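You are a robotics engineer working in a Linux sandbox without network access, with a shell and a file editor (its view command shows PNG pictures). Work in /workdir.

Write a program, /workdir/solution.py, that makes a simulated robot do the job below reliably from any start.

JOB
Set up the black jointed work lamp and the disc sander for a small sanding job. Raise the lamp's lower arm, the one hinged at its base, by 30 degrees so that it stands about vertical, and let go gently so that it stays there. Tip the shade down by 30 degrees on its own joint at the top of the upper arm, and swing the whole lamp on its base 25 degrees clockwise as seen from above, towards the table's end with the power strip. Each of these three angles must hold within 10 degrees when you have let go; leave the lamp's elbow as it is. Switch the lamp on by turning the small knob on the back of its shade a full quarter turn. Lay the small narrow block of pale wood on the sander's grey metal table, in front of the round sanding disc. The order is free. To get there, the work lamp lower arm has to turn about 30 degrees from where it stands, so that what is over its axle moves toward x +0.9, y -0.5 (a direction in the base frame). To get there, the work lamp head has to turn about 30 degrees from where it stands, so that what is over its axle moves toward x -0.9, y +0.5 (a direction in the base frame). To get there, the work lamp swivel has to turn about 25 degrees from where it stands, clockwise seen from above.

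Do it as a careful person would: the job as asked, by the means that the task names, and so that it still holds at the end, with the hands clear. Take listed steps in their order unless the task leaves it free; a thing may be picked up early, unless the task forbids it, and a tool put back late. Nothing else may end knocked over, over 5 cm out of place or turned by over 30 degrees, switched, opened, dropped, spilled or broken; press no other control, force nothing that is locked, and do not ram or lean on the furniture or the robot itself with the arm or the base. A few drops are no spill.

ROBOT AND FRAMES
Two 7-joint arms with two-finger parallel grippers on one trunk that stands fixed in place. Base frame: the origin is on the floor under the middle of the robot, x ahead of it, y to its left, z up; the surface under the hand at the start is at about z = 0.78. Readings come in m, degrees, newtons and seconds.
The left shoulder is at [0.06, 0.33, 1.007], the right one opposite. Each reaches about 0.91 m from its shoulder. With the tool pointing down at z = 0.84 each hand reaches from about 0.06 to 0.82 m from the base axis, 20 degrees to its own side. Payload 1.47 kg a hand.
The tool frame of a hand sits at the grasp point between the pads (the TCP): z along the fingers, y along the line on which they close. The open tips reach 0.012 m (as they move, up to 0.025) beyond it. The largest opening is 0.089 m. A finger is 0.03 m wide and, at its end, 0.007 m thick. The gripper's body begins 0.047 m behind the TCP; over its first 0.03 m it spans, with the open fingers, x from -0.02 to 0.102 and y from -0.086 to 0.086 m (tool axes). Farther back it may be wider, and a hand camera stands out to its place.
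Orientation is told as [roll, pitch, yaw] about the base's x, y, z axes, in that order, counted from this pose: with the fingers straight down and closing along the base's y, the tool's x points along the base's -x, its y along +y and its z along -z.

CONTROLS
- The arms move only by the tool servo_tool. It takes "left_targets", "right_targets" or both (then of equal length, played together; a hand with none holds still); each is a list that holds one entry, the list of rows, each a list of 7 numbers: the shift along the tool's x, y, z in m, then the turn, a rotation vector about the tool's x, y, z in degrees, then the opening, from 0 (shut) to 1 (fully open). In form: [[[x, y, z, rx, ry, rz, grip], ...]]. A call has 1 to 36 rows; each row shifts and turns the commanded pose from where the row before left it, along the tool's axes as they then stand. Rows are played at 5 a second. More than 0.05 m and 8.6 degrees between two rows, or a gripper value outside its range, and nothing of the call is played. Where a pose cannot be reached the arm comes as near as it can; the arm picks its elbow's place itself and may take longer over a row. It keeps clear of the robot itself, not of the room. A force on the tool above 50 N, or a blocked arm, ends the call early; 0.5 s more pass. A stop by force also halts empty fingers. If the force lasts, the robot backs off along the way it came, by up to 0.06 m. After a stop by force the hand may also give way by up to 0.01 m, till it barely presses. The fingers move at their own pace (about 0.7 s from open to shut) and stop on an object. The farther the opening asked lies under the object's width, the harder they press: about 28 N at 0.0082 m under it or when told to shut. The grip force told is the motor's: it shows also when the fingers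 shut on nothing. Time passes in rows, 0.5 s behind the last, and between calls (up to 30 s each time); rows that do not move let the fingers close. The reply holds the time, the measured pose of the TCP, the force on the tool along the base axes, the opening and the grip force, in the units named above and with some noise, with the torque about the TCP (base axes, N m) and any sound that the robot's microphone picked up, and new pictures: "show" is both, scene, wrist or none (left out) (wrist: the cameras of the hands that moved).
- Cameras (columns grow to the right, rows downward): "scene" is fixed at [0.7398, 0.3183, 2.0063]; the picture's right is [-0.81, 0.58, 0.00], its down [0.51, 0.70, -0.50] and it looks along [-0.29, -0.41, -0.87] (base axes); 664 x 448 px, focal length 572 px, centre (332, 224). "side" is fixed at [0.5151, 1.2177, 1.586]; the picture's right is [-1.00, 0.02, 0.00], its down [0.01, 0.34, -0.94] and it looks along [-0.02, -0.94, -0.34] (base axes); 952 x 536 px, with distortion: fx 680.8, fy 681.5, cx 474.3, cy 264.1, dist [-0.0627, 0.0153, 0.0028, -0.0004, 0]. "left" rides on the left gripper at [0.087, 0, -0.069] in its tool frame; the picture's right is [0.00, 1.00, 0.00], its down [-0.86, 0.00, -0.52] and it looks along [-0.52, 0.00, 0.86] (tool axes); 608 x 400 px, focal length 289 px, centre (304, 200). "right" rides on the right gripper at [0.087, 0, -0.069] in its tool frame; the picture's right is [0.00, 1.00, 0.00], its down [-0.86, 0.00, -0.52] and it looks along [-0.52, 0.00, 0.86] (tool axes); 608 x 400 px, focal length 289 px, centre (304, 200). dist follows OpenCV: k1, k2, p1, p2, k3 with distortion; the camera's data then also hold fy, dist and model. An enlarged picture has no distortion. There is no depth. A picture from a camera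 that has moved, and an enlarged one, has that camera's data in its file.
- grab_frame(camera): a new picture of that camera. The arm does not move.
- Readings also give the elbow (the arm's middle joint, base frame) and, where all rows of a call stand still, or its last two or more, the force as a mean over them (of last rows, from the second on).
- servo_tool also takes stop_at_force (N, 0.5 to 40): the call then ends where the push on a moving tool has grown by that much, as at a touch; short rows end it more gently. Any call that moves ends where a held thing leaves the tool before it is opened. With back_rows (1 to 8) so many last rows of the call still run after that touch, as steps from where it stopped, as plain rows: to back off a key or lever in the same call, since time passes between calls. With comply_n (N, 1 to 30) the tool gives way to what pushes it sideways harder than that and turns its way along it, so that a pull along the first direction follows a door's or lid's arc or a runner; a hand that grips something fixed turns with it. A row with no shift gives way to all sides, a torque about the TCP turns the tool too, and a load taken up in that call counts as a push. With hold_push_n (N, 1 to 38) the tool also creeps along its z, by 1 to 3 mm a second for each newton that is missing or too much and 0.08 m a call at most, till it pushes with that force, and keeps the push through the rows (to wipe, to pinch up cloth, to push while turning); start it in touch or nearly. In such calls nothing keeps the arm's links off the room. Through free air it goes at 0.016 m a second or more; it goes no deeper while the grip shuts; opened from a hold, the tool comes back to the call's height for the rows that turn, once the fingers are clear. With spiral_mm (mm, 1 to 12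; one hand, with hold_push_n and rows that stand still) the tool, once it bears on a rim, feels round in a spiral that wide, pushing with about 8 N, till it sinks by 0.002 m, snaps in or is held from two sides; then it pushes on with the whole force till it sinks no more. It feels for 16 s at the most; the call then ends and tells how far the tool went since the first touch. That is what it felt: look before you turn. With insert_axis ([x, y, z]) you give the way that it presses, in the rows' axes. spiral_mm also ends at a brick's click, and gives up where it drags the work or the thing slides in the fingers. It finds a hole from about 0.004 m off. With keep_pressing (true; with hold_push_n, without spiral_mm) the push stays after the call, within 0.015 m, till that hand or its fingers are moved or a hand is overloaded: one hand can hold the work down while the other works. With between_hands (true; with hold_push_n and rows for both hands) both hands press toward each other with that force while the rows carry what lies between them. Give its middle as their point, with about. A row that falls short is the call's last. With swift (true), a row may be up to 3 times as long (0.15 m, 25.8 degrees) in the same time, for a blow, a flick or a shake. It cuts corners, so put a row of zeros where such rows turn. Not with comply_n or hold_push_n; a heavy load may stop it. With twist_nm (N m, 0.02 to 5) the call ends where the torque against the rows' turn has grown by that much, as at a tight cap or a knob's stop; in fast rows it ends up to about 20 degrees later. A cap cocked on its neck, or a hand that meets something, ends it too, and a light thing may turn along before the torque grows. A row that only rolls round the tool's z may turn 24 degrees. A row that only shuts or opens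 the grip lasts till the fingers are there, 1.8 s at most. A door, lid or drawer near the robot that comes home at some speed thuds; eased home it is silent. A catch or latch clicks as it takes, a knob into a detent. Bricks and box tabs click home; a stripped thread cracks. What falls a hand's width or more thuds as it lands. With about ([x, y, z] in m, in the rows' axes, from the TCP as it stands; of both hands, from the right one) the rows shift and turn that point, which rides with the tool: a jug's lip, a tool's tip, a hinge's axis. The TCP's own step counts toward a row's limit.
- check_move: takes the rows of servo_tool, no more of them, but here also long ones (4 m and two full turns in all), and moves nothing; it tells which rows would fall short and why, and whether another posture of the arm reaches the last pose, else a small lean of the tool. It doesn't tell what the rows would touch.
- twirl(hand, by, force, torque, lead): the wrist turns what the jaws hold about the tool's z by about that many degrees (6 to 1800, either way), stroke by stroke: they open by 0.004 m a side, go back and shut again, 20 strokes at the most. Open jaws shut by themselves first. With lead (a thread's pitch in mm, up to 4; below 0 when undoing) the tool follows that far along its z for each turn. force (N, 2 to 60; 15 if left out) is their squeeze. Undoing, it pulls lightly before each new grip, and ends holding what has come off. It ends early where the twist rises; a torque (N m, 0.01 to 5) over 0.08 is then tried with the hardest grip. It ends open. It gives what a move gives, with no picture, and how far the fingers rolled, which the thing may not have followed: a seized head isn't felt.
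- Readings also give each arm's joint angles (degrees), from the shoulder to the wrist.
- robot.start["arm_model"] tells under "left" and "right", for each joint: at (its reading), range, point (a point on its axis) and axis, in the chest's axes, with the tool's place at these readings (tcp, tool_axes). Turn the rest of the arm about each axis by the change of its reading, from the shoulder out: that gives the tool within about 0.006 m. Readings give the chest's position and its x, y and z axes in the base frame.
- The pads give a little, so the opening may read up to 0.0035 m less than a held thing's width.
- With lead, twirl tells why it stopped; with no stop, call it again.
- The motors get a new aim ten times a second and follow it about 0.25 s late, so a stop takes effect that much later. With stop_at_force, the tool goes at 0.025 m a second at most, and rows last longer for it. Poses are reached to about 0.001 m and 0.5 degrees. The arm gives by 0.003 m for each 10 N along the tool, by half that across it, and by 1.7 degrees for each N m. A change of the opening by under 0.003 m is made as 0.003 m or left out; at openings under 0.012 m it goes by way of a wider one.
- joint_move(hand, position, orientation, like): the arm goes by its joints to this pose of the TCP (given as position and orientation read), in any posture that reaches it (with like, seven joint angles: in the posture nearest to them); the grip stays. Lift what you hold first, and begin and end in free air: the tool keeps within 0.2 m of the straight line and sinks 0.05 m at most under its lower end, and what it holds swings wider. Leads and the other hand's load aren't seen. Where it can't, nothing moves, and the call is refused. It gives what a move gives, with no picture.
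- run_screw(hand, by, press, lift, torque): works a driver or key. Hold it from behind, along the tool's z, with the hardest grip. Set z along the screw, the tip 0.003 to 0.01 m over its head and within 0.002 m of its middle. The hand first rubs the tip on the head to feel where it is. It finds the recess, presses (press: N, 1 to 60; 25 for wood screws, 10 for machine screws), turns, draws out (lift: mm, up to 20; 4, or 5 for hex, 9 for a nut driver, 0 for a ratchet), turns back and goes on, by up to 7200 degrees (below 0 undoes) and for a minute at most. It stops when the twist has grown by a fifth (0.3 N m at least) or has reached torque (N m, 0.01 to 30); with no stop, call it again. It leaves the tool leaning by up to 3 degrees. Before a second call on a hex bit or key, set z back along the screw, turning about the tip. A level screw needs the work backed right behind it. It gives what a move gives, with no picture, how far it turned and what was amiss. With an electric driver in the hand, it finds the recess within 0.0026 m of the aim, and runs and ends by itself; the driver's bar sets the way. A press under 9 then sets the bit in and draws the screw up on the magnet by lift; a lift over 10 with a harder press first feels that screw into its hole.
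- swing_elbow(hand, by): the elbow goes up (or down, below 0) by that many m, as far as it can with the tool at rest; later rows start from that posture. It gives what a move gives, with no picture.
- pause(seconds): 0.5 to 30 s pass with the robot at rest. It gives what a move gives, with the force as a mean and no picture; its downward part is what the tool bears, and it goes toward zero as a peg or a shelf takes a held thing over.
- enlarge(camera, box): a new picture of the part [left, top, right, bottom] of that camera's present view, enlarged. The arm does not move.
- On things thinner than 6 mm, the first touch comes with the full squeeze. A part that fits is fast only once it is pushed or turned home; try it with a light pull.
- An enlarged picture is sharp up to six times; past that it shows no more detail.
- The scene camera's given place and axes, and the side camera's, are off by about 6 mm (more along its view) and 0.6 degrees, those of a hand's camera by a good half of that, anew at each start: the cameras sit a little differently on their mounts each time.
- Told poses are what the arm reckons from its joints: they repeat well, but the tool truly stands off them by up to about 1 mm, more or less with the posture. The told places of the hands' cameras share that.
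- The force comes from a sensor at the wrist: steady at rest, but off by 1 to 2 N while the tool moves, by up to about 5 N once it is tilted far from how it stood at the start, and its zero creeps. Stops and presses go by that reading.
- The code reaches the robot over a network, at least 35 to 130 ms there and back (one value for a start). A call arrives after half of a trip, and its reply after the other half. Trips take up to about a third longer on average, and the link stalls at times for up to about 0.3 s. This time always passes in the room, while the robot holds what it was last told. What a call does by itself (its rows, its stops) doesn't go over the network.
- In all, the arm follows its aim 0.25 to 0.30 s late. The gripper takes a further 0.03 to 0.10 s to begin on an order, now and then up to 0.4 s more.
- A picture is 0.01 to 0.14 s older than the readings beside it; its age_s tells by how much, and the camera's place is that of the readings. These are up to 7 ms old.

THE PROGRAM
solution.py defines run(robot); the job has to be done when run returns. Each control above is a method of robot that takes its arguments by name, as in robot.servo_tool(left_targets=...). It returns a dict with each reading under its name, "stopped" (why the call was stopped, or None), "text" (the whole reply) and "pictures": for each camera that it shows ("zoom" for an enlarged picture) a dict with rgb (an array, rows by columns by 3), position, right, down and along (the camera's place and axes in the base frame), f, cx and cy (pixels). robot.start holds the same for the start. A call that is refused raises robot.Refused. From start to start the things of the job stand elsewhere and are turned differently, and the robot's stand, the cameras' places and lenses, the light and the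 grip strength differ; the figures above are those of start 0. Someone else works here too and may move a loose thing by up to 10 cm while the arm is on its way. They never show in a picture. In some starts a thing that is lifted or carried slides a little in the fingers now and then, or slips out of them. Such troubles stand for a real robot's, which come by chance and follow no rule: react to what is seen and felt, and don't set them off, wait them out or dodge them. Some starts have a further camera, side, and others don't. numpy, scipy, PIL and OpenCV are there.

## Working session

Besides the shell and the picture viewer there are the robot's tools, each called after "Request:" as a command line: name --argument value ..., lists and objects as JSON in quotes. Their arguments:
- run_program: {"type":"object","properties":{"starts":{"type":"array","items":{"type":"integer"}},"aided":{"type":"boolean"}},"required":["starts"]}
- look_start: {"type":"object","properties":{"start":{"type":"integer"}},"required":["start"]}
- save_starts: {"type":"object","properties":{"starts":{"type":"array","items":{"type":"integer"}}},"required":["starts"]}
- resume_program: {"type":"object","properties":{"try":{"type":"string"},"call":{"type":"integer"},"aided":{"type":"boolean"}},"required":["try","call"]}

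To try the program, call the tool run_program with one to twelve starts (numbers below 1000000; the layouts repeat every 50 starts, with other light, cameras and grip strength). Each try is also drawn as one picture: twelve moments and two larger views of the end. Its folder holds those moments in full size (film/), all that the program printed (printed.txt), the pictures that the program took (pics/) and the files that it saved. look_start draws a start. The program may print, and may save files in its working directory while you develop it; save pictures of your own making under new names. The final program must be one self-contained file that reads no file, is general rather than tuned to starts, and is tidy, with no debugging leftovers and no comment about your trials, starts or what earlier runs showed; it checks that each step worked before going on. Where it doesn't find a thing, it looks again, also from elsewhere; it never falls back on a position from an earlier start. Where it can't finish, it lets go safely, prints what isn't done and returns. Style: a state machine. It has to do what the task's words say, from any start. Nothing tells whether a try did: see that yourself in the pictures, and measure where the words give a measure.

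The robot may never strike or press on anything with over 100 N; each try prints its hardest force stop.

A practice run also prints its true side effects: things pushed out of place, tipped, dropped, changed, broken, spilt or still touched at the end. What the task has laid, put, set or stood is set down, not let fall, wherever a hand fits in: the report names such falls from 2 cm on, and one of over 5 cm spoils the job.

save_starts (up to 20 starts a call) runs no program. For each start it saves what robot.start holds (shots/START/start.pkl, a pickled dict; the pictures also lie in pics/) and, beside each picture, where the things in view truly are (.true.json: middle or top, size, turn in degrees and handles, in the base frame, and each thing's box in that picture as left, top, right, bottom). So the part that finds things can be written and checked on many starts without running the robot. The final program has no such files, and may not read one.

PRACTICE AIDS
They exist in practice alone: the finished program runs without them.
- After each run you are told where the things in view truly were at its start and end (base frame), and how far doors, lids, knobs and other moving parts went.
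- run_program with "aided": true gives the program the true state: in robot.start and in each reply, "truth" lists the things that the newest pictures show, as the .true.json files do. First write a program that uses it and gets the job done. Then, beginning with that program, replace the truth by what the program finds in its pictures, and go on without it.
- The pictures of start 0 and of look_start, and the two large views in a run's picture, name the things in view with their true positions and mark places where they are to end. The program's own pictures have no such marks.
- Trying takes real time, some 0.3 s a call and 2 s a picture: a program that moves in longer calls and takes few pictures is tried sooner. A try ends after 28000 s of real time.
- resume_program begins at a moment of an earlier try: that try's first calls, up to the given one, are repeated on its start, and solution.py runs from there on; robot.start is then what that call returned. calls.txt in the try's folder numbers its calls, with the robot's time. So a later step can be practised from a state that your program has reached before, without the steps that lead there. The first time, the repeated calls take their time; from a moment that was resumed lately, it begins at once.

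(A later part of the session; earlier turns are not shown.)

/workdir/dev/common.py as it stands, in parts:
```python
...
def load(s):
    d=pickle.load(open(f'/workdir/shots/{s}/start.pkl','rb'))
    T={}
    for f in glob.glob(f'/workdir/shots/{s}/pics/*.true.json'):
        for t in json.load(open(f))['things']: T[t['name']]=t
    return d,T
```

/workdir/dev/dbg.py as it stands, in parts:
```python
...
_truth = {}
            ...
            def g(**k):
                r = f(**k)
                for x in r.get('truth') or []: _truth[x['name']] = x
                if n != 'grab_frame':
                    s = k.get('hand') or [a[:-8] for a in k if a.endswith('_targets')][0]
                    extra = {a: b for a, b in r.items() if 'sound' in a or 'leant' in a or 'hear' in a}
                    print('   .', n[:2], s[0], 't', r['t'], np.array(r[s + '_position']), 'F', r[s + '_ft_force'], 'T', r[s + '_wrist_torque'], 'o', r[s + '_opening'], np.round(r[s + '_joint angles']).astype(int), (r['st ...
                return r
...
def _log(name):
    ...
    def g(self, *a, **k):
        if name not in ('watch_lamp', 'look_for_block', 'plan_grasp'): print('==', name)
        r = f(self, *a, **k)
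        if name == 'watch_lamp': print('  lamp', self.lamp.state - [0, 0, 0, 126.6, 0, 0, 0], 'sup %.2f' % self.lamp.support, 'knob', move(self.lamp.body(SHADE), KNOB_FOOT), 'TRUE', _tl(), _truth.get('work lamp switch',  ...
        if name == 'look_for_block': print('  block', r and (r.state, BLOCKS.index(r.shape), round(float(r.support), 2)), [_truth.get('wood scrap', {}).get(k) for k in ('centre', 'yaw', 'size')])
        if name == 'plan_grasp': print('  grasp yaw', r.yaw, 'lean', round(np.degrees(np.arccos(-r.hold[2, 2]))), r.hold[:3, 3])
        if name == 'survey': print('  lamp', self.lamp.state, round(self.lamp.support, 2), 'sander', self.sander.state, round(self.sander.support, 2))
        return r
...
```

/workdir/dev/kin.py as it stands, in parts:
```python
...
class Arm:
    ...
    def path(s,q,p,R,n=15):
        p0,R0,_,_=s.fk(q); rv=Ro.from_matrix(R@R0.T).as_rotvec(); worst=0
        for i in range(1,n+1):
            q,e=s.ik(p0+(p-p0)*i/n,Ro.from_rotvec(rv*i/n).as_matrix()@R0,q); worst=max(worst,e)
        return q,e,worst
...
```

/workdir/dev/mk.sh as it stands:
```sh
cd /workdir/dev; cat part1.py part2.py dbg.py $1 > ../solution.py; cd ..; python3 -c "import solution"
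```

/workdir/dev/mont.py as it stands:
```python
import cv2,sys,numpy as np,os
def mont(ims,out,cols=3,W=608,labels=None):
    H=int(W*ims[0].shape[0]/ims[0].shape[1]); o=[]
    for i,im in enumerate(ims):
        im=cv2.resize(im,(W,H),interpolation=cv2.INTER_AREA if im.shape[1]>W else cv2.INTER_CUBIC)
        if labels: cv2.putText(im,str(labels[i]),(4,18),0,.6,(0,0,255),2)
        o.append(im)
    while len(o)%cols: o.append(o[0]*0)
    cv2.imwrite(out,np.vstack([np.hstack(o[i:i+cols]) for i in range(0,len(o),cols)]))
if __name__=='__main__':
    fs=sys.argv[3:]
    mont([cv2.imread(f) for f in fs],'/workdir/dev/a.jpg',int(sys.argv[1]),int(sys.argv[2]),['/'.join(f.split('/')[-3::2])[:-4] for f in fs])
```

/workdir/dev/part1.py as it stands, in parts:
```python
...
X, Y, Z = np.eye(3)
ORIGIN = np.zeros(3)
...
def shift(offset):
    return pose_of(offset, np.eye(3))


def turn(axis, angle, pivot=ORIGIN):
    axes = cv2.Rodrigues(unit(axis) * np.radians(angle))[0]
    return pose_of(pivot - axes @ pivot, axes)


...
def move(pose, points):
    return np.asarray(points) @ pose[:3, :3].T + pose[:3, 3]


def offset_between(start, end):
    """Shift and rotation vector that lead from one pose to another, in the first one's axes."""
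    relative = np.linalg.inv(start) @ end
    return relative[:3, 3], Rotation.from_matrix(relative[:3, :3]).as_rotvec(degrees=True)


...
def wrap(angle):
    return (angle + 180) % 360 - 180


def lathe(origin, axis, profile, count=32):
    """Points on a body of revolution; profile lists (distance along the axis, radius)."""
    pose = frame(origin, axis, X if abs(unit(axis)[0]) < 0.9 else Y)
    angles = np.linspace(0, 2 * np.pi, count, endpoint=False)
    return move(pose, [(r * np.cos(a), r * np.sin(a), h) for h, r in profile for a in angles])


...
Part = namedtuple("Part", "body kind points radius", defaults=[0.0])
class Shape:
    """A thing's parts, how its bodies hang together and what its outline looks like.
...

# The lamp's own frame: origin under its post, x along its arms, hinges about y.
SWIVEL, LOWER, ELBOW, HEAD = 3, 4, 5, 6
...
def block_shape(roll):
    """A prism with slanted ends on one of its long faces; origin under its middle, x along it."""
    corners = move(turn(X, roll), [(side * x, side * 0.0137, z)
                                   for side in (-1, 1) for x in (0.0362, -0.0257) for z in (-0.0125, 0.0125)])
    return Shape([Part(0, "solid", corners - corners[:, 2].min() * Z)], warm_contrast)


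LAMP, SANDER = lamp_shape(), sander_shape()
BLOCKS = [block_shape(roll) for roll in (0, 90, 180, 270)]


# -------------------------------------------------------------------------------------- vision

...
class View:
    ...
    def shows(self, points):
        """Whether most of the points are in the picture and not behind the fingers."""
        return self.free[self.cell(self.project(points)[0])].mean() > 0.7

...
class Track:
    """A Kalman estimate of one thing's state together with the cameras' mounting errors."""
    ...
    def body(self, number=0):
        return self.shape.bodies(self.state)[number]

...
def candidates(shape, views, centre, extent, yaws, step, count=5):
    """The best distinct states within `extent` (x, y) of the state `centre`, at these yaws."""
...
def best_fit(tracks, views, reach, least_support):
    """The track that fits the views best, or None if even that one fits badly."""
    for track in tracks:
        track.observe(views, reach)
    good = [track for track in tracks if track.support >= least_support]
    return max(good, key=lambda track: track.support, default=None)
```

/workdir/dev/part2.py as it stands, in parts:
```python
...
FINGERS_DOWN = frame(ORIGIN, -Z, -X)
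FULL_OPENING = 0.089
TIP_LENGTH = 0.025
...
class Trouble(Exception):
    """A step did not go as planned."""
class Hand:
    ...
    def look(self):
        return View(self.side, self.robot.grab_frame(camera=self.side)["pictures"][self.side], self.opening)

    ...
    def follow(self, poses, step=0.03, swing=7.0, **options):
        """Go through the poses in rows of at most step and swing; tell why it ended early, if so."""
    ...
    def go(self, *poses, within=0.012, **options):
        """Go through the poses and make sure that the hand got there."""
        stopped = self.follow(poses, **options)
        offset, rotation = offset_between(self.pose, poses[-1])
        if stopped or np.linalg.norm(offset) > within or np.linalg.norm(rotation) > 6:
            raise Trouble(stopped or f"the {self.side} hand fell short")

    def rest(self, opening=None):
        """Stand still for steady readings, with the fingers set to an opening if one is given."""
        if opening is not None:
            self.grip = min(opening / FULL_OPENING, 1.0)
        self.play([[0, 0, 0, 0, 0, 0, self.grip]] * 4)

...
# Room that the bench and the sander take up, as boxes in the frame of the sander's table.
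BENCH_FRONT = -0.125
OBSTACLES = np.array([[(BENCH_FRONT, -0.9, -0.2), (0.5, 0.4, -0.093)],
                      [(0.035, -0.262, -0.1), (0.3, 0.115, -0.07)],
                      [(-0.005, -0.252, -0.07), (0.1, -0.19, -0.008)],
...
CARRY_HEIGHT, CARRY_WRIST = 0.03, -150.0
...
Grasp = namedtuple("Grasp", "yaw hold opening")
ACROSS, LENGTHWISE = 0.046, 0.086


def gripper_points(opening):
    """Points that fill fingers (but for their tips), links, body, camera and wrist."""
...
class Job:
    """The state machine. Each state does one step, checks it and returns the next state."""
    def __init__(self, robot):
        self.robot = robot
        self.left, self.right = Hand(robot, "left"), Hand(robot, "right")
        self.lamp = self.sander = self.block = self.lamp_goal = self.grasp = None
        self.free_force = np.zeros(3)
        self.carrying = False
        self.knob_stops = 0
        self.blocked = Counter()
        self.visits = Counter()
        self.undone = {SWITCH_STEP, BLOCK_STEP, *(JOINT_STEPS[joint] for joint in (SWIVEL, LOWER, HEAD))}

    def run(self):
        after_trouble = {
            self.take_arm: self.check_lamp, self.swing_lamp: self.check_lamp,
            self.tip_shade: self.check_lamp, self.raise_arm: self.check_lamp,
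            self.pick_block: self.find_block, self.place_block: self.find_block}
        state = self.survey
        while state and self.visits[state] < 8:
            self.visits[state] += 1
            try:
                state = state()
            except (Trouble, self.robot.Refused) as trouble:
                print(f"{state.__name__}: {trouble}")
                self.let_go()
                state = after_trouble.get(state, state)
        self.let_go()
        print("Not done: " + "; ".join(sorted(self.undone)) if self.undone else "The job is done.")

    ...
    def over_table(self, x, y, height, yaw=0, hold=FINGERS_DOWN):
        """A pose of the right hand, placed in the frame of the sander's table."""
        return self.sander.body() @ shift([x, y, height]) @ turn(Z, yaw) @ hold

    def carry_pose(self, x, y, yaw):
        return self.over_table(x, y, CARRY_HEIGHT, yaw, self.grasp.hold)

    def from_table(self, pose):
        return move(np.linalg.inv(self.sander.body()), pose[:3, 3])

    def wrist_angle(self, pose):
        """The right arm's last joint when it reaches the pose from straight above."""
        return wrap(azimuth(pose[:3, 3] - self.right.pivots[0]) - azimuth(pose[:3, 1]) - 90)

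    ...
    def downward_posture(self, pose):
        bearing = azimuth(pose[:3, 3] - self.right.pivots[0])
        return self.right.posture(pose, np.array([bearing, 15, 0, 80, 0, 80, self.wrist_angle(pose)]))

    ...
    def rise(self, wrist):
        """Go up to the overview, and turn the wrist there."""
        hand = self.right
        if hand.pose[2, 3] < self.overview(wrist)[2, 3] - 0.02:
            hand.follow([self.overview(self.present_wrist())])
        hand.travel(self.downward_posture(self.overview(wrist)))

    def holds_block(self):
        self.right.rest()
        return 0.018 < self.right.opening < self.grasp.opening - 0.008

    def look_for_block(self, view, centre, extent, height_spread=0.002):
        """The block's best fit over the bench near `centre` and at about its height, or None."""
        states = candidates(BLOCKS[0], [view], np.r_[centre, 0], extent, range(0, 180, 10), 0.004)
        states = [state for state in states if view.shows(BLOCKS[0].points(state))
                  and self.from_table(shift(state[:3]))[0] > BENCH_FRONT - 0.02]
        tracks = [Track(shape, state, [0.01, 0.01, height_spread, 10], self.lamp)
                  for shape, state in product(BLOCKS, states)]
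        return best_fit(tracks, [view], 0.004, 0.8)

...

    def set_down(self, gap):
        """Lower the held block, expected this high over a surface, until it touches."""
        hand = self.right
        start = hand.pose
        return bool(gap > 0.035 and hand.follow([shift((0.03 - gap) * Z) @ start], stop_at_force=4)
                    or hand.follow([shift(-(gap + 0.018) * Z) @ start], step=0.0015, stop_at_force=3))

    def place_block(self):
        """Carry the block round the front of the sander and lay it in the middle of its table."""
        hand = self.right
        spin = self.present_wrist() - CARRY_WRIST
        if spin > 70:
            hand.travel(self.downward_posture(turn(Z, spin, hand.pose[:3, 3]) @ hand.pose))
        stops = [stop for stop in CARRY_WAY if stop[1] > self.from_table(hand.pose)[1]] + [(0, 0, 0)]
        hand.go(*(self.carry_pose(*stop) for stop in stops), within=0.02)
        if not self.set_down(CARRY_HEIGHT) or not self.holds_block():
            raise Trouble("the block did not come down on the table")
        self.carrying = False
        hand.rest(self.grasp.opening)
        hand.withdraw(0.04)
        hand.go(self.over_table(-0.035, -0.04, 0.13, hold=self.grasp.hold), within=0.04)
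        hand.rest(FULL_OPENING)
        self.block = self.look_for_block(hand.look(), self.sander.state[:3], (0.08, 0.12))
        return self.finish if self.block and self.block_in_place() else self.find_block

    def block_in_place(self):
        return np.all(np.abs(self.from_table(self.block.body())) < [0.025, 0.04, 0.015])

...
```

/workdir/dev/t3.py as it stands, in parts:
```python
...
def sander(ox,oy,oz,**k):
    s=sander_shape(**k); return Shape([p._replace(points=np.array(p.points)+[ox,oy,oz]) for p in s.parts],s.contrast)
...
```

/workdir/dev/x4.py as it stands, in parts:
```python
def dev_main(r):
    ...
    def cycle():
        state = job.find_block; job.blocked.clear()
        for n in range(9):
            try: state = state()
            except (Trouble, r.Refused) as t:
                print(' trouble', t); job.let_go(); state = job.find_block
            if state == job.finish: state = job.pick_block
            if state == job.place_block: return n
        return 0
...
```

Request:
run_program --starts '[50,51,65,67,60,64]' --aided true

```text
start 50: the program ran to its end; ended at 746 s after 418 calls; force stops 0; side effects: wood scrap was dropped, not set down; picture: runs/020_start50/film.png
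truly, at the start (base frame, m): work lamp lower arm middle [0.778, -0.126, 0.997], turned to 0.0 degrees (shut -35.0, open 10.0); work lamp head middle [0.471, 0.056, 1.24], turned to 0.0 degrees (shut -40.0, open 40.0); work lamp swivel middle [0.865, -0.19, 0.824], turned to 22.0 degrees (shut -46.0, open 40.0); work lamp switch middle [0.47, 0.122, 1.29], turned to 0.0 degrees (shut 0.0, open 90.0); wood scrap middle [0.512, -0.256, 0.793], turned 86.0 degrees; disc sander table middle [0.434, 0.148, 0.859], turned to 0.0 degrees (shut 0.0, open 22.0); disc sander disc middle [0.503, 0.16, 0.913], turned to 0.0 degrees (shut 0.0, open 360.0); work lamp upper arm middle [0.616, -0.033, 1.224], turned to 0.0 degrees (shut -40.0, open 15.0); power strip switch middle [0.415, 0.528, 0.838], turned to 36.0 degrees (shut 0.0, open 36.0)
truly, at the end (base frame, m): work lamp lower arm middle [0.864, -0.173, 1.028], turned to -28.3 degrees (shut -35.0, open 10.0); work lamp head middle [0.751, -0.006, 1.41], turned to 0.3 degrees (shut -40.0, open 40.0); work lamp swivel middle [0.865, -0.19, 0.824], turned to -3.7 degrees (shut -46.0, open 40.0); work lamp switch middle [0.794, 0.031, 1.47], turned to 89.7 degrees (shut 0.0, open 90.0); wood scrap middle [0.04, -0.211, 0.059], turned 156.0 degrees; disc sander table middle [0.434, 0.148, 0.859], turned to 0.0 degrees (shut 0.0, open 22.0); curled sanding belt middle [0.4, -0.6, 0.805], turned -180.0 degrees; belt cleaning block middle [0.4, -0.216, 0.8], turned 179.0 degrees; oak coaster blank middle [0.63, -0.42, 0.788], turned -170.0 degrees; maple coaster blank middle [0.6, -0.3, 0.788], turned -180.0 degrees; power strip switch middle [0.415, 0.528, 0.838], turned to 36.0 degrees (shut 0.0, open 36.0); denim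 rag middle [0.474, -0.78, 0.796], its own corners [[0.538, -0.687, 0.782], [0.382, -0.719, 0.781], [0.396, -0.868, 0.781], [0.564, -0.843, 0.786]], 45% lying open
truly, parts that move: work lamp lower arm turns from -35 (shut) to 10 (open) degrees: 0 at the start, -28.3 to 0 on the way, -28.3 at the end; work lamp head turns from -40 (shut) to 40 (open) degrees: 0 at the start, 0 to 0.3 on the way, 0.3 at the end; work lamp swivel turns from -46 (shut) to 40 (open) degrees: 22 at the start, -3.7 to 22 on the way, -3.7 at the end; work lamp switch turns from 0 (shut) to 90 (open) degrees: 0 at the start, 0 to 89.7 on the way, 89.7 at the end; disc sander table turns from 0 (shut) to 22 (open) degrees: 0 at the start, 0 to 0 on the way, 0 at the end; disc sander disc turns from 0 (shut) to 360 (open) degrees: 0 at the start, 0 to 0 on the way, 0 at the end; work lamp upper arm turns from -40 (shut) to 15 (open) degrees: 0 at the start, 0 to 0.2 on the way, 0.2 at the end; power strip switch turns from 0 (shut) to 36 (open) degrees: 36 at the start, 36 to 36 on the way, 36 at the end
LOST 8 [0.04, -0.211, 0.059] 0
RES [1, 1, 1, 1, 5, 1, 1, 3]

start 51: the program ran to its end; ended at 230 s after 152 calls; force stops 0; side effects: wood scrap was dropped, not set down; picture: runs/020_start51/film.png
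truly, at the start (base frame, m): work lamp lower arm middle [0.778, -0.076, 0.997], turned to 0.0 degrees (shut -35.0, open 10.0); work lamp head middle [0.471, 0.106, 1.24], turned to 0.0 degrees (shut -40.0, open 40.0); work lamp swivel middle [0.865, -0.14, 0.824], turned to 22.0 degrees (shut -46.0, open 40.0); work lamp switch middle [0.47, 0.172, 1.29], turned to 0.0 degrees (shut 0.0, open 90.0); wood scrap middle [0.463, -0.407, 0.793], turned 134.0 degrees; disc sander table middle [0.434, 0.198, 0.859], turned to 0.0 degrees (shut 0.0, open 22.0); disc sander disc middle [0.503, 0.21, 0.913], turned to 0.0 degrees (shut 0.0, open 360.0); work lamp upper arm middle [0.616, 0.017, 1.224], turned to 0.0 degrees (shut -40.0, open 15.0)
truly, at the end (base frame, m): work lamp lower arm middle [0.865, -0.124, 1.028], turned to -28.8 degrees (shut -35.0, open 10.0); work lamp head middle [0.753, 0.039, 1.411], turned to 0.6 degrees (shut -40.0, open 40.0); work lamp swivel middle [0.865, -0.14, 0.824], turned to -3.5 degrees (shut -46.0, open 40.0); work lamp switch middle [0.796, 0.076, 1.472], turned to 89.6 degrees (shut 0.0, open 90.0); wood scrap middle [0.391, 0.04, 0.793], turned -139.0 degrees; disc sander table middle [0.434, 0.198, 0.859], turned to 0.0 degrees (shut 0.0, open 22.0); disc sander switch middle [0.452, -0.025, 0.83], turned to -0.0 degrees (shut 0.0, open 36.0); disc sander disc middle [0.503, 0.21, 0.913], turned to 0.0 degrees (shut 0.0, open 360.0); belt cleaning block middle [0.4, -0.165, 0.8], turned -180.0 degrees; maple coaster blank middle [0.6, -0.25, 0.788], turned -180.0 degrees; power strip switch middle [0.415, 0.578, 0.838], turned to 36.0 degrees (shut 0.0, open 36.0)
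truly, parts that move: work lamp lower arm turns from -35 (shut) to 10 (open) degrees: 0 at the start, -28.8 to 0 on the way, -28.8 at the end; work lamp head turns from -40 (shut) to 40 (open) degrees: 0 at the start, 0 to 0.6 on the way, 0.6 at the end; work lamp swivel turns from -46 (shut) to 40 (open) degrees: 22 at the start, -3.6 to 22.1 on the way, -3.5 at the end; work lamp switch turns from 0 (shut) to 90 (open) degrees: 0 at the start, 0 to 89.6 on the way, 89.6 at the end; disc sander table turns from 0 (shut) to 22 (open) degrees: 0 at the start, 0 to 0 on the way, 0 at the end; disc sander disc turns from 0 (shut) to 360 (open) degrees: 0 at the start, 0 to 0 on the way, 0 at the end; work lamp upper arm turns from -40 (shut) to 15 (open) degrees: 0 at the start, 0 to 0.2 on the way, 0.2 at the end; disc sander switch turns from 0 (shut) to 36 (open) degrees: -0 at the start, -0 to -0 on the way, -0 at the end
LOST 2 [0.391, 0.04, 0.793] 180
RES [1, 1]

start 65: the program ran to its end; ended at 296 s after 167 calls; force stops 0; side effects: none; picture: runs/020_start65/film.png
truly, at the start (base frame, m): work lamp lower arm middle [0.778, -0.126, 0.997], turned to 0.0 degrees (shut -35.0, open 10.0); work lamp head middle [0.471, 0.056, 1.24], turned to 0.0 degrees (shut -40.0, open 40.0); work lamp swivel middle [0.865, -0.19, 0.824], turned to 22.0 degrees (shut -46.0, open 40.0); work lamp switch middle [0.47, 0.122, 1.29], turned to 0.0 degrees (shut 0.0, open 90.0); wood scrap middle [0.482, -0.485, 0.793], turned -9.0 degrees; disc sander table middle [0.434, 0.148, 0.859], turned to 0.0 degrees (shut 0.0, open 22.0); disc sander disc middle [0.503, 0.16, 0.913], turned to 0.0 degrees (shut 0.0, open 360.0); work lamp upper arm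 middle [0.616, -0.033, 1.224], turned to 0.0 degrees (shut -40.0, open 15.0); belt cleaning block middle [0.4, -0.371, 0.8], turned -180.0 degrees; power strip switch middle [0.415, 0.528, 0.838], turned to 36.0 degrees (shut 0.0, open 36.0)
truly, at the end (base frame, m): work lamp lower arm middle [0.864, -0.172, 1.028], turned to -28.0 degrees (shut -35.0, open 10.0); work lamp head middle [0.749, -0.005, 1.409], turned to 0.5 degrees (shut -40.0, open 40.0); work lamp swivel middle [0.865, -0.19, 0.824], turned to -3.5 degrees (shut -46.0, open 40.0); work lamp switch middle [0.792, 0.033, 1.469], turned to 89.6 degrees (shut 0.0, open 90.0); wood scrap middle [0.386, 0.102, 0.793], turned -141.0 degrees; disc sander table middle [0.434, 0.148, 0.859], turned to 0.0 degrees (shut 0.0, open 22.0); belt cleaning block middle [0.4, -0.371, 0.8], turned -180.0 degrees; curled sanding belt middle [0.4, -0.6, 0.805], turned -180.0 degrees; oak coaster blank middle [0.63, -0.42, 0.788], turned -170.0 degrees; maple coaster blank middle [0.6, -0.3, 0.788], turned -180.0 degrees; denim rag middle [0.474, -0.78, 0.796], its own corners [[0.538, -0.687, 0.782], [0.382, -0.719, 0.781], [0.396, -0.868, 0.781], [0.564, -0.843, 0.786]], 45% lying open
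truly, parts that move: work lamp lower arm turns from -35 (shut) to 10 (open) degrees: 0 at the start, -28 to 0 on the way, -28 at the end; work lamp head turns from -40 (shut) to 40 (open) degrees: 0 at the start, 0 to 0.5 on the way, 0.5 at the end; work lamp swivel turns from -46 (shut) to 40 (open) degrees: 22 at the start, -3.5 to 22 on the way, -3.5 at the end; work lamp switch turns from 0 (shut) to 90 (open) degrees: 0 at the start, 0 to 89.6 on the way, 89.6 at the end; disc sander table turns from 0 (shut) to 22 (open) degrees: 0 at the start, 0 to 0 on the way, 0 at the end; disc sander disc turns from 0 (shut) to 360 (open) degrees: 0 at the start, 0 to 0 on the way, 0 at the end; work lamp upper arm turns from -40 (shut) to 15 (open) degrees: 0 at the start, 0 to 0.2 on the way, 0.2 at the end; power strip switch turns from 0 (shut) to 36 (open) degrees: 36 at the start, 36 to 36 on the way, 36 at the end
LOST 1 [0.386, 0.102, 0.793] 0
RES [1]

start 67: the program ran to its end; ended at 288 s after 164 calls; force stops 0; side effects: none; picture: runs/020_start67/film.png
truly, at the start (base frame, m): work lamp lower arm middle [0.778, -0.126, 0.997], turned to 0.0 degrees (shut -35.0, open 10.0); work lamp head middle [0.471, 0.056, 1.24], turned to 0.0 degrees (shut -40.0, open 40.0); work lamp swivel middle [0.865, -0.19, 0.824], turned to 22.0 degrees (shut -46.0, open 40.0); work lamp switch middle [0.47, 0.122, 1.29], turned to 0.0 degrees (shut 0.0, open 90.0); wood scrap middle [0.5, -0.409, 0.793], turned 91.0 degrees; disc sander table middle [0.434, 0.148, 0.859], turned to 0.0 degrees (shut 0.0, open 22.0); disc sander disc middle [0.503, 0.16, 0.913], turned to 0.0 degrees (shut 0.0, open 360.0); work lamp upper arm middle [0.616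, -0.033, 1.224], turned to 0.0 degrees (shut -40.0, open 15.0); belt cleaning block middle [0.4, -0.33, 0.8], turned -180.0 degrees; power strip switch middle [0.415, 0.528, 0.838], turned to 36.0 degrees (shut 0.0, open 36.0)
truly, at the end (base frame, m): work lamp lower arm middle [0.864, -0.172, 1.028], turned to -28.1 degrees (shut -35.0, open 10.0); work lamp head middle [0.749, -0.005, 1.409], turned to 0.3 degrees (shut -40.0, open 40.0); work lamp swivel middle [0.865, -0.19, 0.824], turned to -3.3 degrees (shut -46.0, open 40.0); work lamp switch middle [0.792, 0.032, 1.469], turned to 89.6 degrees (shut 0.0, open 90.0); wood scrap middle [0.402, 0.131, 0.794], turned -128.0 degrees; disc sander table middle [0.434, 0.148, 0.859], turned to 0.0 degrees (shut 0.0, open 22.0); curled sanding belt middle [0.4, -0.6, 0.805], turned -180.0 degrees; belt cleaning block middle [0.4, -0.33, 0.8], turned -180.0 degrees; oak coaster blank middle [0.63, -0.42, 0.788], turned -170.0 degrees; maple coaster blank middle [0.6, -0.3, 0.788], turned -180.0 degrees; power strip switch middle [0.415, 0.528, 0.838], turned to 36.0 degrees (shut 0.0, open 36.0); denim rag middle [0.474, -0.78, 0.796], its own corners [[0.538, -0.687, 0.782], [0.382, -0.719, 0.781], [0.396, -0.868, 0.781], [0.564, -0.843, 0.786]], 45% lying open
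truly, parts that move: work lamp lower arm turns from -35 (shut) to 10 (open) degrees: 0 at the start, -28.1 to 0 on the way, -28.1 at the end; work lamp head turns from -40 (shut) to 40 (open) degrees: 0 at the start, 0 to 0.3 on the way, 0.3 at the end; work lamp swivel turns from -46 (shut) to 40 (open) degrees: 22 at the start, -3.3 to 22.1 on the way, -3.3 at the end; work lamp switch turns from 0 (shut) to 90 (open) degrees: 0 at the start, 0 to 89.6 on the way, 89.6 at the end; disc sander table turns from 0 (shut) to 22 (open) degrees: 0 at the start, 0 to 0 on the way, 0 at the end; disc sander disc turns from 0 (shut) to 360 (open) degrees: 0 at the start, 0 to 0 on the way, 0 at the end; work lamp upper arm turns from -40 (shut) to 15 (open) degrees: 0 at the start, 0 to 0.2 on the way, 0.2 at the end; power strip switch turns from 0 (shut) to 36 (open) degrees: 36 at the start, 36 to 36 on the way, 36 at the end
LOST 1 [0.402, 0.131, 0.794] 90
RES [1]

start 60: the program ran to its end; ended at 401 s after 267 calls; force stops 0; side effects: none; picture: runs/020_start60/film.png
truly, at the start (base frame, m): work lamp lower arm middle [0.778, -0.176, 0.997], turned to 0.0 degrees (shut -35.0, open 10.0); work lamp head middle [0.471, 0.006, 1.24], turned to 0.0 degrees (shut -40.0, open 40.0); work lamp swivel middle [0.865, -0.24, 0.824], turned to 22.0 degrees (shut -46.0, open 40.0); work lamp switch middle [0.47, 0.072, 1.29], turned to 0.0 degrees (shut 0.0, open 90.0); wood scrap middle [0.506, -0.452, 0.793], turned 160.0 degrees; disc sander table middle [0.434, 0.098, 0.859], turned to 0.0 degrees (shut 0.0, open 22.0); work lamp upper arm middle [0.616, -0.083, 1.224], turned to 0.0 degrees (shut -40.0, open 15.0); disc sander disc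 middle [0.503, 0.11, 0.913], turned to 0.0 degrees (shut 0.0, open 360.0); power strip switch middle [0.415, 0.478, 0.838], turned to 36.0 degrees (shut 0.0, open 36.0); belt cleaning block middle [0.4, -0.406, 0.8], turned -180.0 degrees
truly, at the end (base frame, m): work lamp lower arm middle [0.864, -0.223, 1.028], turned to -28.3 degrees (shut -35.0, open 10.0); work lamp head middle [0.751, -0.057, 1.41], turned to 0.4 degrees (shut -40.0, open 40.0); work lamp swivel middle [0.865, -0.24, 0.824], turned to -3.4 degrees (shut -46.0, open 40.0); work lamp switch middle [0.794, -0.02, 1.47], turned to 89.4 degrees (shut 0.0, open 90.0); wood scrap middle [0.453, -0.403, 0.794], turned -116.0 degrees; disc sander table middle [0.434, 0.098, 0.859], turned to 0.0 degrees (shut 0.0, open 22.0); belt cleaning block middle [0.4, -0.406, 0.8], turned 180.0 degrees; disc sander switch middle [0.452, -0.125, 0.83], turned to -0.0 degrees (shut 0.0, open 36.0); maple coaster blank middle [0.6, -0.35, 0.788], turned -180.0 degrees; power strip switch middle [0.415, 0.478, 0.838], turned to 36.0 degrees (shut 0.0, open 36.0); curled sanding belt middle [0.4, -0.65, 0.805], turned -180.0 degrees; oak coaster blank middle [0.63, -0.47, 0.788], turned -170.0 degrees
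truly, parts that move: work lamp lower arm turns from -35 (shut) to 10 (open) degrees: 0 at the start, -28.3 to 0.1 on the way, -28.3 at the end; work lamp head turns from -40 (shut) to 40 (open) degrees: 0 at the start, 0 to 0.4 on the way, 0.4 at the end; work lamp swivel turns from -46 (shut) to 40 (open) degrees: 22 at the start, -3.6 to 22 on the way, -3.4 at the end; work lamp switch turns from 0 (shut) to 90 (open) degrees: 0 at the start, 0 to 89.4 on the way, 89.4 at the end; disc sander table turns from 0 (shut) to 22 (open) degrees: 0 at the start, 0 to 0 on the way, 0 at the end; work lamp upper arm turns from -40 (shut) to 15 (open) degrees: 0 at the start, 0 to 0.2 on the way, 0.2 at the end; disc sander disc turns from 0 (shut) to 360 (open) degrees: 0 at the start, 0 to 0 on the way, 0 at the end; power strip switch turns from 0 (shut) to 36 (open) degrees: 36 at the start, 36 to 36 on the way, 36 at the end
LOST 5 [0.453, -0.403, 0.794] 90
RES [1, 1, 1, 1, 3]

start 64: the program ran to its end; ended at 236 s after 153 calls; force stops 0; side effects: wood scrap was dropped, not set down; picture: runs/020_start64/film.png
truly, at the start (base frame, m): work lamp lower arm middle [0.728, -0.076, 0.997], turned to 0.0 degrees (shut -35.0, open 10.0); work lamp head middle [0.421, 0.106, 1.24], turned to 0.0 degrees (shut -40.0, open 40.0); work lamp swivel middle [0.815, -0.14, 0.824], turned to 22.0 degrees (shut -46.0, open 40.0); work lamp switch middle [0.42, 0.172, 1.29], turned to 0.0 degrees (shut 0.0, open 90.0); wood scrap middle [0.449, -0.18, 0.793], turned 39.0 degrees; disc sander table middle [0.384, 0.198, 0.859], turned to 0.0 degrees (shut 0.0, open 22.0); disc sander disc middle [0.453, 0.21, 0.913], turned to 0.0 degrees (shut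 0.0, open 360.0); work lamp upper arm middle [0.566, 0.017, 1.224], turned to 0.0 degrees (shut -40.0, open 15.0)
truly, at the end (base frame, m): work lamp lower arm middle [0.814, -0.122, 1.028], turned to -28.1 degrees (shut -35.0, open 10.0); work lamp head middle [0.699, 0.045, 1.409], turned to 0.5 degrees (shut -40.0, open 40.0); work lamp swivel middle [0.815, -0.14, 0.824], turned to -3.4 degrees (shut -46.0, open 40.0); work lamp switch middle [0.742, 0.082, 1.469], turned to 89.6 degrees (shut 0.0, open 90.0); wood scrap middle [0.353, 0.055, 0.793], turned 155.0 degrees; disc sander table middle [0.384, 0.198, 0.859], turned to 0.0 degrees (shut 0.0, open 22.0); disc sander switch middle [0.402, -0.025, 0.83], turned to -0.0 degrees (shut 0.0, open 36.0); belt cleaning block middle [0.35, -0.01, 0.8], turned -180.0 degrees; disc sander disc middle [0.453, 0.21, 0.913], turned to 0.0 degrees (shut 0.0, open 360.0); power strip switch middle [0.365, 0.578, 0.838], turned to 36.0 degrees (shut 0.0, open 36.0); maple coaster blank middle [0.55, -0.25, 0.788], turned -180.0 degrees; disc sander plug middle [0.462, 0.571, 0.848], turned -180.0 degrees
truly, parts that move: work lamp lower arm turns from -35 (shut) to 10 (open) degrees: 0 at the start, -28.1 to 0 on the way, -28.1 at the end; work lamp head turns from -40 (shut) to 40 (open) degrees: 0 at the start, 0 to 0.5 on the way, 0.5 at the end; work lamp swivel turns from -46 (shut) to 40 (open) degrees: 22 at the start, -3.6 to 22.1 on the way, -3.4 at the end; work lamp switch turns from 0 (shut) to 90 (open) degrees: 0 at the start, 0 to 89.6 on the way, 89.6 at the end; disc sander table turns from 0 (shut) to 22 (open) degrees: 0 at the start, 0 to 0 on the way, 0 at the end; disc sander disc turns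 from 0 (shut) to 360 (open) degrees: 0 at the start, 0 to 0 on the way, 0 at the end; work lamp upper arm turns from -40 (shut) to 15 (open) degrees: 0 at the start, 0 to 0.2 on the way, 0.2 at the end; disc sander switch turns from 0 (shut) to 36 (open) degrees: -0 at the start, -0 to -0 on the way, -0 at the end
LOST 2 [0.353, 0.055, 0.793] 180
RES [1, 1]
```

```bash
cd /workdir; for s in 50 51 65 67 60 64; do echo "-- $s"; grep -E "^ DROP|^ trouble|^LOST" runs/020_start$s/log.txt | cut -c1-150 | uniq -c; done; python3 dev/mont.py 3 500 $(for s in 51 65 67 60 64; do ls runs/020_start$s/pics/*right.png | tail -2 | head -1; done) $(ls runs/020_start50/pics/*right.png | tail -3 | head -1)
```

```text
-- 50
      1  DROP at [ 0.02  -0.369] lies [ 0.024 -0.379 -0.079] yaw -129.0 tilt 90
      1  DROP at [-0.046 -0.272] lies [ 0.125 -0.354 -0.08 ] yaw -148.0 tilt 0
      1  DROP at [-0.046 -0.14 ] lies [-0.104 -0.306 -0.08 ] yaw 81.0 tilt 0
      1  DROP at [-0.045 -0.22 ] lies [-0.054 -0.299 -0.08 ] yaw -4.0 tilt 180
      2  trouble something is in the fingers' way
      1  DROP at [-0.009 -0.027] lies [-0.002 -0.028  0.04 ] yaw 62.0 tilt 180
      1  DROP at [ 0.006 -0.352] lies [ 0.058 -0.511 -0.079] yaw 161.0 tilt 90
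      1  DROP at [-0.046 -0.193] lies [-0.047 -0.29  -0.079] yaw -24.0 tilt 90
      1  trouble the block is not between the fingers
      1  DROP at [-0.02  0.  ] lies [-0.397 -0.361 -0.814] yaw 156.0 tilt 0
      9  trouble the block is not to be seen
      1 LOST 8 [0.04, -0.211, 0.059] 0
-- 51
      1  DROP at [ 0.024 -0.475] lies [ 0.028 -0.581  0.045] yaw 154.0 tilt 0
      1  DROP at [-0.045 -0.167] lies [-0.039 -0.158 -0.082] yaw -139.0 tilt 180
      4  trouble there is no room to grasp the block
      1 LOST 2 [0.391, 0.04, 0.793] 180
-- 65
      1  DROP at [-0.019 -0.055] lies [-0.05  -0.045 -0.08 ] yaw -141.0 tilt 0
      9  trouble the block is not to be seen
      1 LOST 1 [0.386, 0.102, 0.793] 0
-- 67
      1  DROP at [-0.009 -0.029] lies [-0.036 -0.014 -0.076] yaw -128.0 tilt 90
      9  trouble the block is not to be seen
      1 LOST 1 [0.402, 0.131, 0.794] 90
-- 60
      1  DROP at [-0.044 -0.14 ] lies [-0.064 -0.306 -0.077] yaw 31.0 tilt 0
      1  trouble while carrying stopped (right hand): the held thing left the tool; the commanded pose is now the measured one
      1  trouble while carrying stopped in row 5 (right hand): the held thing left the tool; the commanded pose is now the measured one
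      1  trouble while carrying stopped in row 4 (right hand): the held thing left the tool; the commanded pose is now the measured one
      1  trouble stopped in row 7 (right hand): the held thing left the tool; the commanded pose is now the measured one
      1  DROP at [ 0.018 -0.397] lies [ 0.018 -0.498 -0.076] yaw -116.0 tilt 90
      2  trouble something is in the fingers' way
      1 LOST 5 [0.453, -0.403, 0.794] 90
-- 64
      1  DROP at [-0.045 -0.166] lies [-0.043 -0.343 -0.081] yaw 159.0 tilt 180
      1  DROP at [-0.016 -0.055] lies [-0.033 -0.144 -0.081] yaw 155.0 tilt 180
      4  trouble there is no room to grasp the block
      1 LOST 2 [0.353, 0.055, 0.793] 180
```

View /workdir/dev/a.jpg

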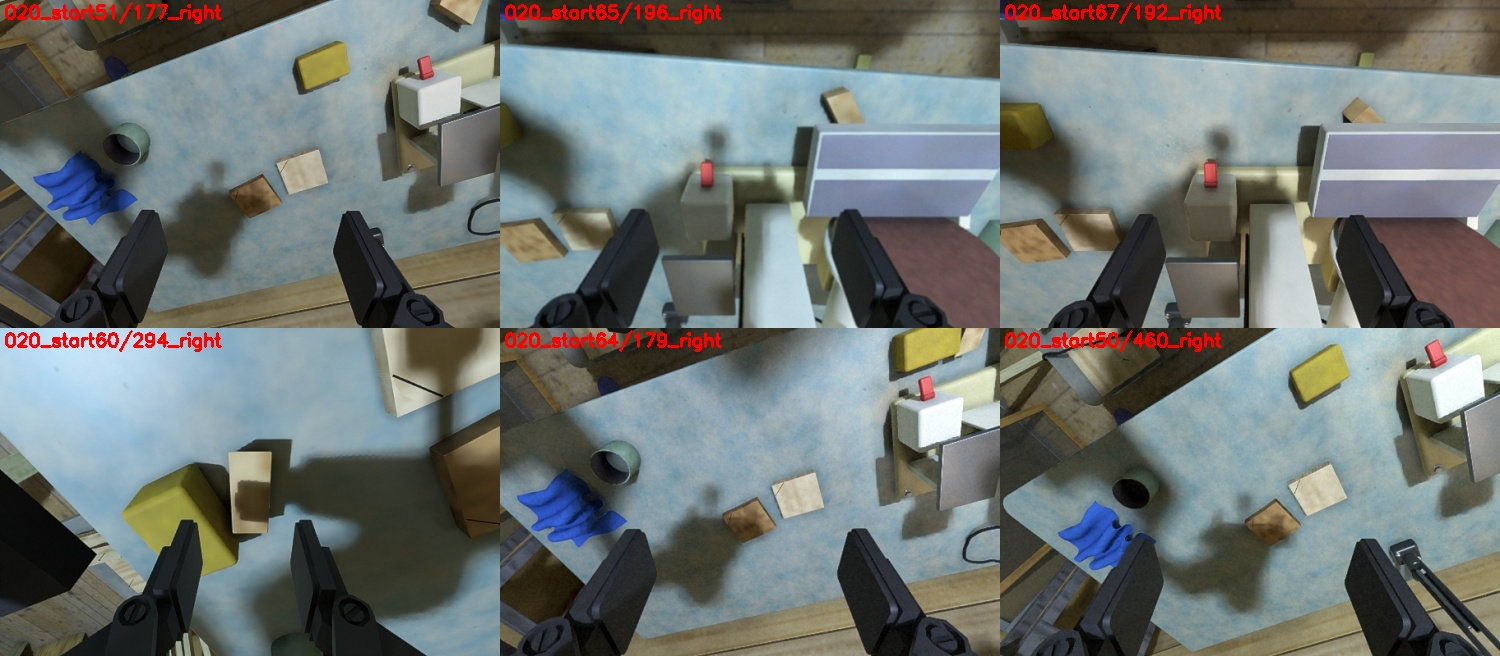

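```bash
cd /workdir; cp dev/part2.py dev/part2_v3.py; cp dev/part1.py dev/part1_v3.py; python3 - <<'EOF'
p='dev/part1.py'; s=open(p).read()
s=s.replace('''# The lamp's own frame''','''def yellow_contrast(step):
    return -2.5 * step[..., 2].clip(max=0)


# The lamp's own frame''')
s=s.replace('''BLOCKS = [block_shape(roll) for roll in (0, 90, 180, 270)]
''','''BLOCKS = [block_shape(roll) for roll in (0, 90, 180, 270)]
CLEANER = Shape([Part(0, "solid", list(product((-0.0365, 0.0365), (-0.024, 0.024), (0, 0.039))))],
                yellow_contrast)
''')
open(p,'w').write(s)

p='dev/part2.py'; s=open(p).read()
s=s.replace('''ACROSS, LENGTHWISE = 0.046, 0.086
''','')
s=s.replace("        self.blocked = Counter()\n","        self.obstacles, self.misses = OBSTACLES, []\n")
s=s.replace("self.visits[state] < 8","self.visits[state] < 12")
old=s[s.index("    def look_for_block(self"):s.index("    def set_down(self")]
new='''    def look_for(self, shapes, view, centre, extent, height_spread=0.002):
        """The shapes' best fit over the bench near `centre` and at about its height, or None."""
        states = candidates(shapes[0], [view], np.r_[centre, 0], extent, range(0, 180, 10), 0.004)
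        states = [state for state in states if view.shows(shapes[0].points(state))
                  and self.from_table(shift(state[:3]))[0] > BENCH_FRONT - 0.03]
        tracks = [Track(shape, state, [0.01, 0.01, height_spread, 10], self.lamp)
                  for shape, state in product(shapes, states)]
        return best_fit(tracks, [view], 0.004, 0.8)

    def note_cleaner(self, view, centre):
        """Count the yellow belt cleaning block among the obstacles, if the view shows it."""
        cleaner = self.look_for([CLEANER], view, centre, (0.16, 0.32))
        if cleaner:
            corners = move(np.linalg.inv(self.sander.body()), CLEANER.points(cleaner.state))
            self.obstacles = np.vstack([OBSTACLES, [[corners.min(0), corners.max(0)]]])

    def find_block(self):
        """Look over the bench, then on and under the sander's table, then farther out."""
        hand = self.right
        self.rise(CARRY_WRIST)
        hand.rest(FULL_OPENING)
        overview = hand.pose
        lookouts = (overview, self.over_table(-0.06, -0.17, 0.14),
                    self.over_table(-0.12, -0.07, 0.07) @ turn(Y, -20), self.over_table(-0.05, -0.62, 0.22, -55))
        for pose in lookouts:
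            hand.follow([overview, pose])
            view = hand.look()
            below = np.r_[pose[:2, 3] + 0.05 * X[:2], self.lamp.state[2]]
            self.note_cleaner(view, below)
            self.block = (self.look_for(BLOCKS, view, below, (0.24, 0.32))
                          or self.look_for(BLOCKS, view, self.sander.state[:3], (0.08, 0.12))
                          or self.look_for(BLOCKS, view, below + 0.025 * Z, (0.16, 0.32), 0.01))
            if self.block:
                return self.finish if self.block_in_place() else self.pick_block
        raise Trouble("the block is not to be seen")

    def clearance(self, points):
        """The least gap between the points and the obstacles."""
        points = move(np.linalg.inv(self.sander.body()), points)[:, None]
        gaps = np.maximum(self.obstacles[:, 0] - points, points - self.obstacles[:, 1]).clip(0)
        return np.linalg.norm(gaps, axis=2).min()

    def room_for(self, pose, opening):
        """The gripper's clearance on the way from the overview to the pose."""
        start, standoff = self.overview(self.wrist_angle(pose)), pose @ shift(-0.12 * Z)
        way = [pose, pose @ shift(-0.05 * Z)] + [shift(share * (start - standoff)[:3, 3]) @ standoff
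                                                 for share in (0, 0.25, 0.5)]
        points = gripper_points(opening)
        return self.clearance(np.vstack([move(each, points) for each in way]))

    def grasp_options(self):
        """Ways to hold the block, with costs: upright and square across its middle is best.

        The jaws straighten a block that they meet askew. Ways that have just failed cost more.
        """
        for yaw, along, lean in product(range(0, 360, 15), (0, -0.015, 0.015), range(0, 51, 10)):
            sine, cosine = np.sin(np.radians(lean)), np.cos(np.radians(lean))
            hold = (shift([along - 0.012 * sine, 0, TIP_LENGTH * cosine + 0.015 * sine + 0.002])
                    @ turn(Y, -lean) @ FINGERS_DOWN)
            pose = self.block.body() @ turn(Z, yaw) @ hold
            wrist, (square, askew) = self.wrist_angle(pose), np.abs(turn(Z, yaw)[:2, 0])
            if abs(wrist) < 165 and (along == 0 or askew < 0.6):
                failed = sum((pose[:3, 1] @ miss[:3, 1]) ** 8 for miss in self.misses
                             if np.linalg.norm((pose - miss)[:3, 3]) < 0.03)
                cost = lean / 10 + 100 * abs(along) + askew * (5 + 4 * square) + wrist / 200 + 8 * failed
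                yield cost, pose, Grasp(yaw, hold, min(0.018 + 0.028 * square + 0.072 * askew, FULL_OPENING))

    def plan_grasp(self):
        """The cheapest way to hold the block for which there is room and reach."""
        best, least = None, np.inf
        for cost, pose, grasp in sorted(self.grasp_options(), key=lambda option: option[0]):
            if cost >= least:
                break
            room = self.room_for(pose, grasp.opening)
            cost += 400 * max(0.015 - room, 0)
            place = self.over_table(0.01, 0.01, CARRY_HEIGHT, hold=grasp.hold)
            if room > 0.002 and cost < least and all(self.downward_posture(each) is not None
                                                     for each in (pose, place)):
                best, least = grasp, cost
        if best is None:
            raise Trouble("there is no room to grasp the block")
        return best

    def pick_block(self):
        """Come down on the block in stages, looking at each in case it has been moved."""
        hand = self.right
        self.grasp = self.plan_grasp()
        planned = self.block.state
        goal = self.block.body() @ turn(Z, self.grasp.yaw) @ self.grasp.hold
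        self.misses.append(goal)
        self.rise(self.wrist_angle(goal))
        hand.grip = self.grasp.opening / FULL_OPENING
        for distance in (0.12, 0.06):
            hand.go(goal @ shift(-distance * Z), within=0.03)
            hand.rest()
            view = hand.look()
            self.block = (self.look_for(BLOCKS, view, planned[:3], (0.12, 0.12))
                          or self.look_for(BLOCKS, view, planned[:3], (0.04, 0.04), 0.012))
            if self.block is None:
                raise Trouble("the block has gone")
            turned = wrap(2 * (self.block.state[3] - planned[3])) / 2
            if np.linalg.norm(self.block.state[:3] - planned[:3]) > 0.018 or abs(turned) > 15:
                self.misses.pop()
                return self.pick_block
            heading = planned[3] + turned + self.grasp.yaw
            goal = shift(np.r_[self.block.state[:2], planned[2]]) @ turn(Z, heading) @ self.grasp.hold
        hand.engaged = True
        hand.go(goal @ shift(-0.055 * Z))
        if hand.follow([goal], stop_at_force=6):
            hand.follow([hand.pose @ shift(-0.002 * Z)])
        if np.linalg.norm(offset_between(hand.pose, goal)[0]) > 0.016:
            raise Trouble("something is in the fingers' way")
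        hand.rest(0)
        self.carrying = True
        if not self.holds_block():
            raise Trouble("the block is not between the fingers")
        self.misses.clear()
        hand.go(*self.way_out(), step=0.02)
        return self.place_block

    def way_out(self):
        """Lift the block to carrying height, first drawing it clear of what overhangs it."""
        pose = shift(0.008 * Z) @ self.right.pose
        ring = lathe(self.block.state[:3], Z, [(0.075, 0.042)])
        draws = [-distance * axis for distance in np.arange(0, 0.12, 0.005) for axis in self.sander.body().T[:2, :3]]
        clear = shift(next((draw for draw in draws if self.clearance(ring + draw) > 0.004), ORIGIN)) @ pose
        return pose, clear, shift((self.carry_pose(0, 0, 0) - clear)[2, 3] * Z) @ clear

'''
s=s.replace(old,new)
s=s.replace("self.look_for_block(hand.look(), self.sander.state[:3], (0.08, 0.12))","self.look_for(BLOCKS, hand.look(), self.sander.state[:3], (0.08, 0.12))")
s=s.replace('''BENCH_FRONT = -0.125
OBSTACLES = np.array([[(BENCH_FRONT, -0.9, -0.2), (0.5, 0.4, -0.093)],
''','''BENCH_FRONT = -0.115
OBSTACLES = np.array([[(BENCH_FRONT, -0.25, -0.2), (0.5, 0.4, -0.093)],
                      [(BENCH_FRONT - 0.03, -0.9, -0.2), (0.5, -0.25, -0.093)],
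''')
open(p,'w').write(s)
p='dev/dbg.py'; s=open(p).read()
s=s.replace("look_for_block","look_for").replace("print('  block', r and (r.state, BLOCKS.index(r.shape), round(float(r.support), 2)), [_truth.get('wood scrap', {}).get(k) for k in ('centre', 'yaw', 'size')])","print('  block' if a[0] is BLOCKS else '  yellow', r and (r.state, a[0].index(r.shape), round(float(r.support), 2)), [_truth.get('wood scrap' if a[0] is BLOCKS else 'belt cleaning block', {}).get(k) for k in ('centre', 'yaw', 'tilt')])")
open(p,'w').write(s)
EOF
sed -i 's/job.blocked.clear()/pass/' dev/x4.py; sh dev/mk.sh x4.py
cat > dev/cover.py <<'EOF'
import sys, pickle, time; sys.path.insert(0,'/workdir')
from solution import *
from multiprocessing import Pool
class R: pass
r=R(); r.start=pickle.load(open('/workdir/shots/0/start.pkl','rb'))
job=Job(r)
bx,by=float(sys.argv[1]),float(sys.argv[2])
job.lamp=Track(LAMP,[bx,by,0.78,148.6,0,0,0],np.ones(7))
job.sander=Track(SANDER,[bx-0.431,by+0.338,0.873,0],np.ones(4))
def cell(a):
    x,y=a; o=''
    for yaw in (0,45,90,135):
        job.block=Track(BLOCKS[0],[bx-0.431+x,by+0.338+y,0.78,yaw],np.ones(4))
        try: g=Job.plan_grasp.__wrapped__(job) if hasattr(Job.plan_grasp,'__wrapped__') else job.plan_grasp(); o+=str(round(np.degrees(np.arccos(-g.hold[2,2]))/10))
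        except Trouble: o+='.'
    return o
import io,contextlib
def q(a):
    with contextlib.redirect_stdout(io.StringIO()): return cell(a)
xs=(0.0,-0.02,-0.04,-0.06,-0.09); ys=(0.1,0.03,-0.04,-0.1,-0.14,-0.18,-0.22,-0.27,-0.32)
t=time.time()
with Pool(2) as P: res=P.map(q,list(product(xs,ys)))
print('      ',' '.join('%5.2f'%y for y in ys))
for i,x in enumerate(xs): print('%5.2f '%x,' '.join('%5s'%c for c in res[i*len(ys):][:len(ys)]))
print(time.time()-t)
EOF
python3 dev/cover.py 0.865 -0.19
```

```text
        0.10  0.03 -0.04 -0.10 -0.14 -0.18 -0.22 -0.27 -0.32
 0.00   ....  ....  ....  ....  ....  4...  ....  2123  3000
-0.02   ...5  ....  ....  .22.  44..  13.0  1121  1001  2000
-0.04   5513  5555  5555  5433  4302  0200  0003  0000  0000
-0.06   2512  2555  2555  2225  2200  0100  0000  0003  0000
-0.09   1512  1511  1111  1131  1010  0000  0000  0000  0000
65.26183462142944
```

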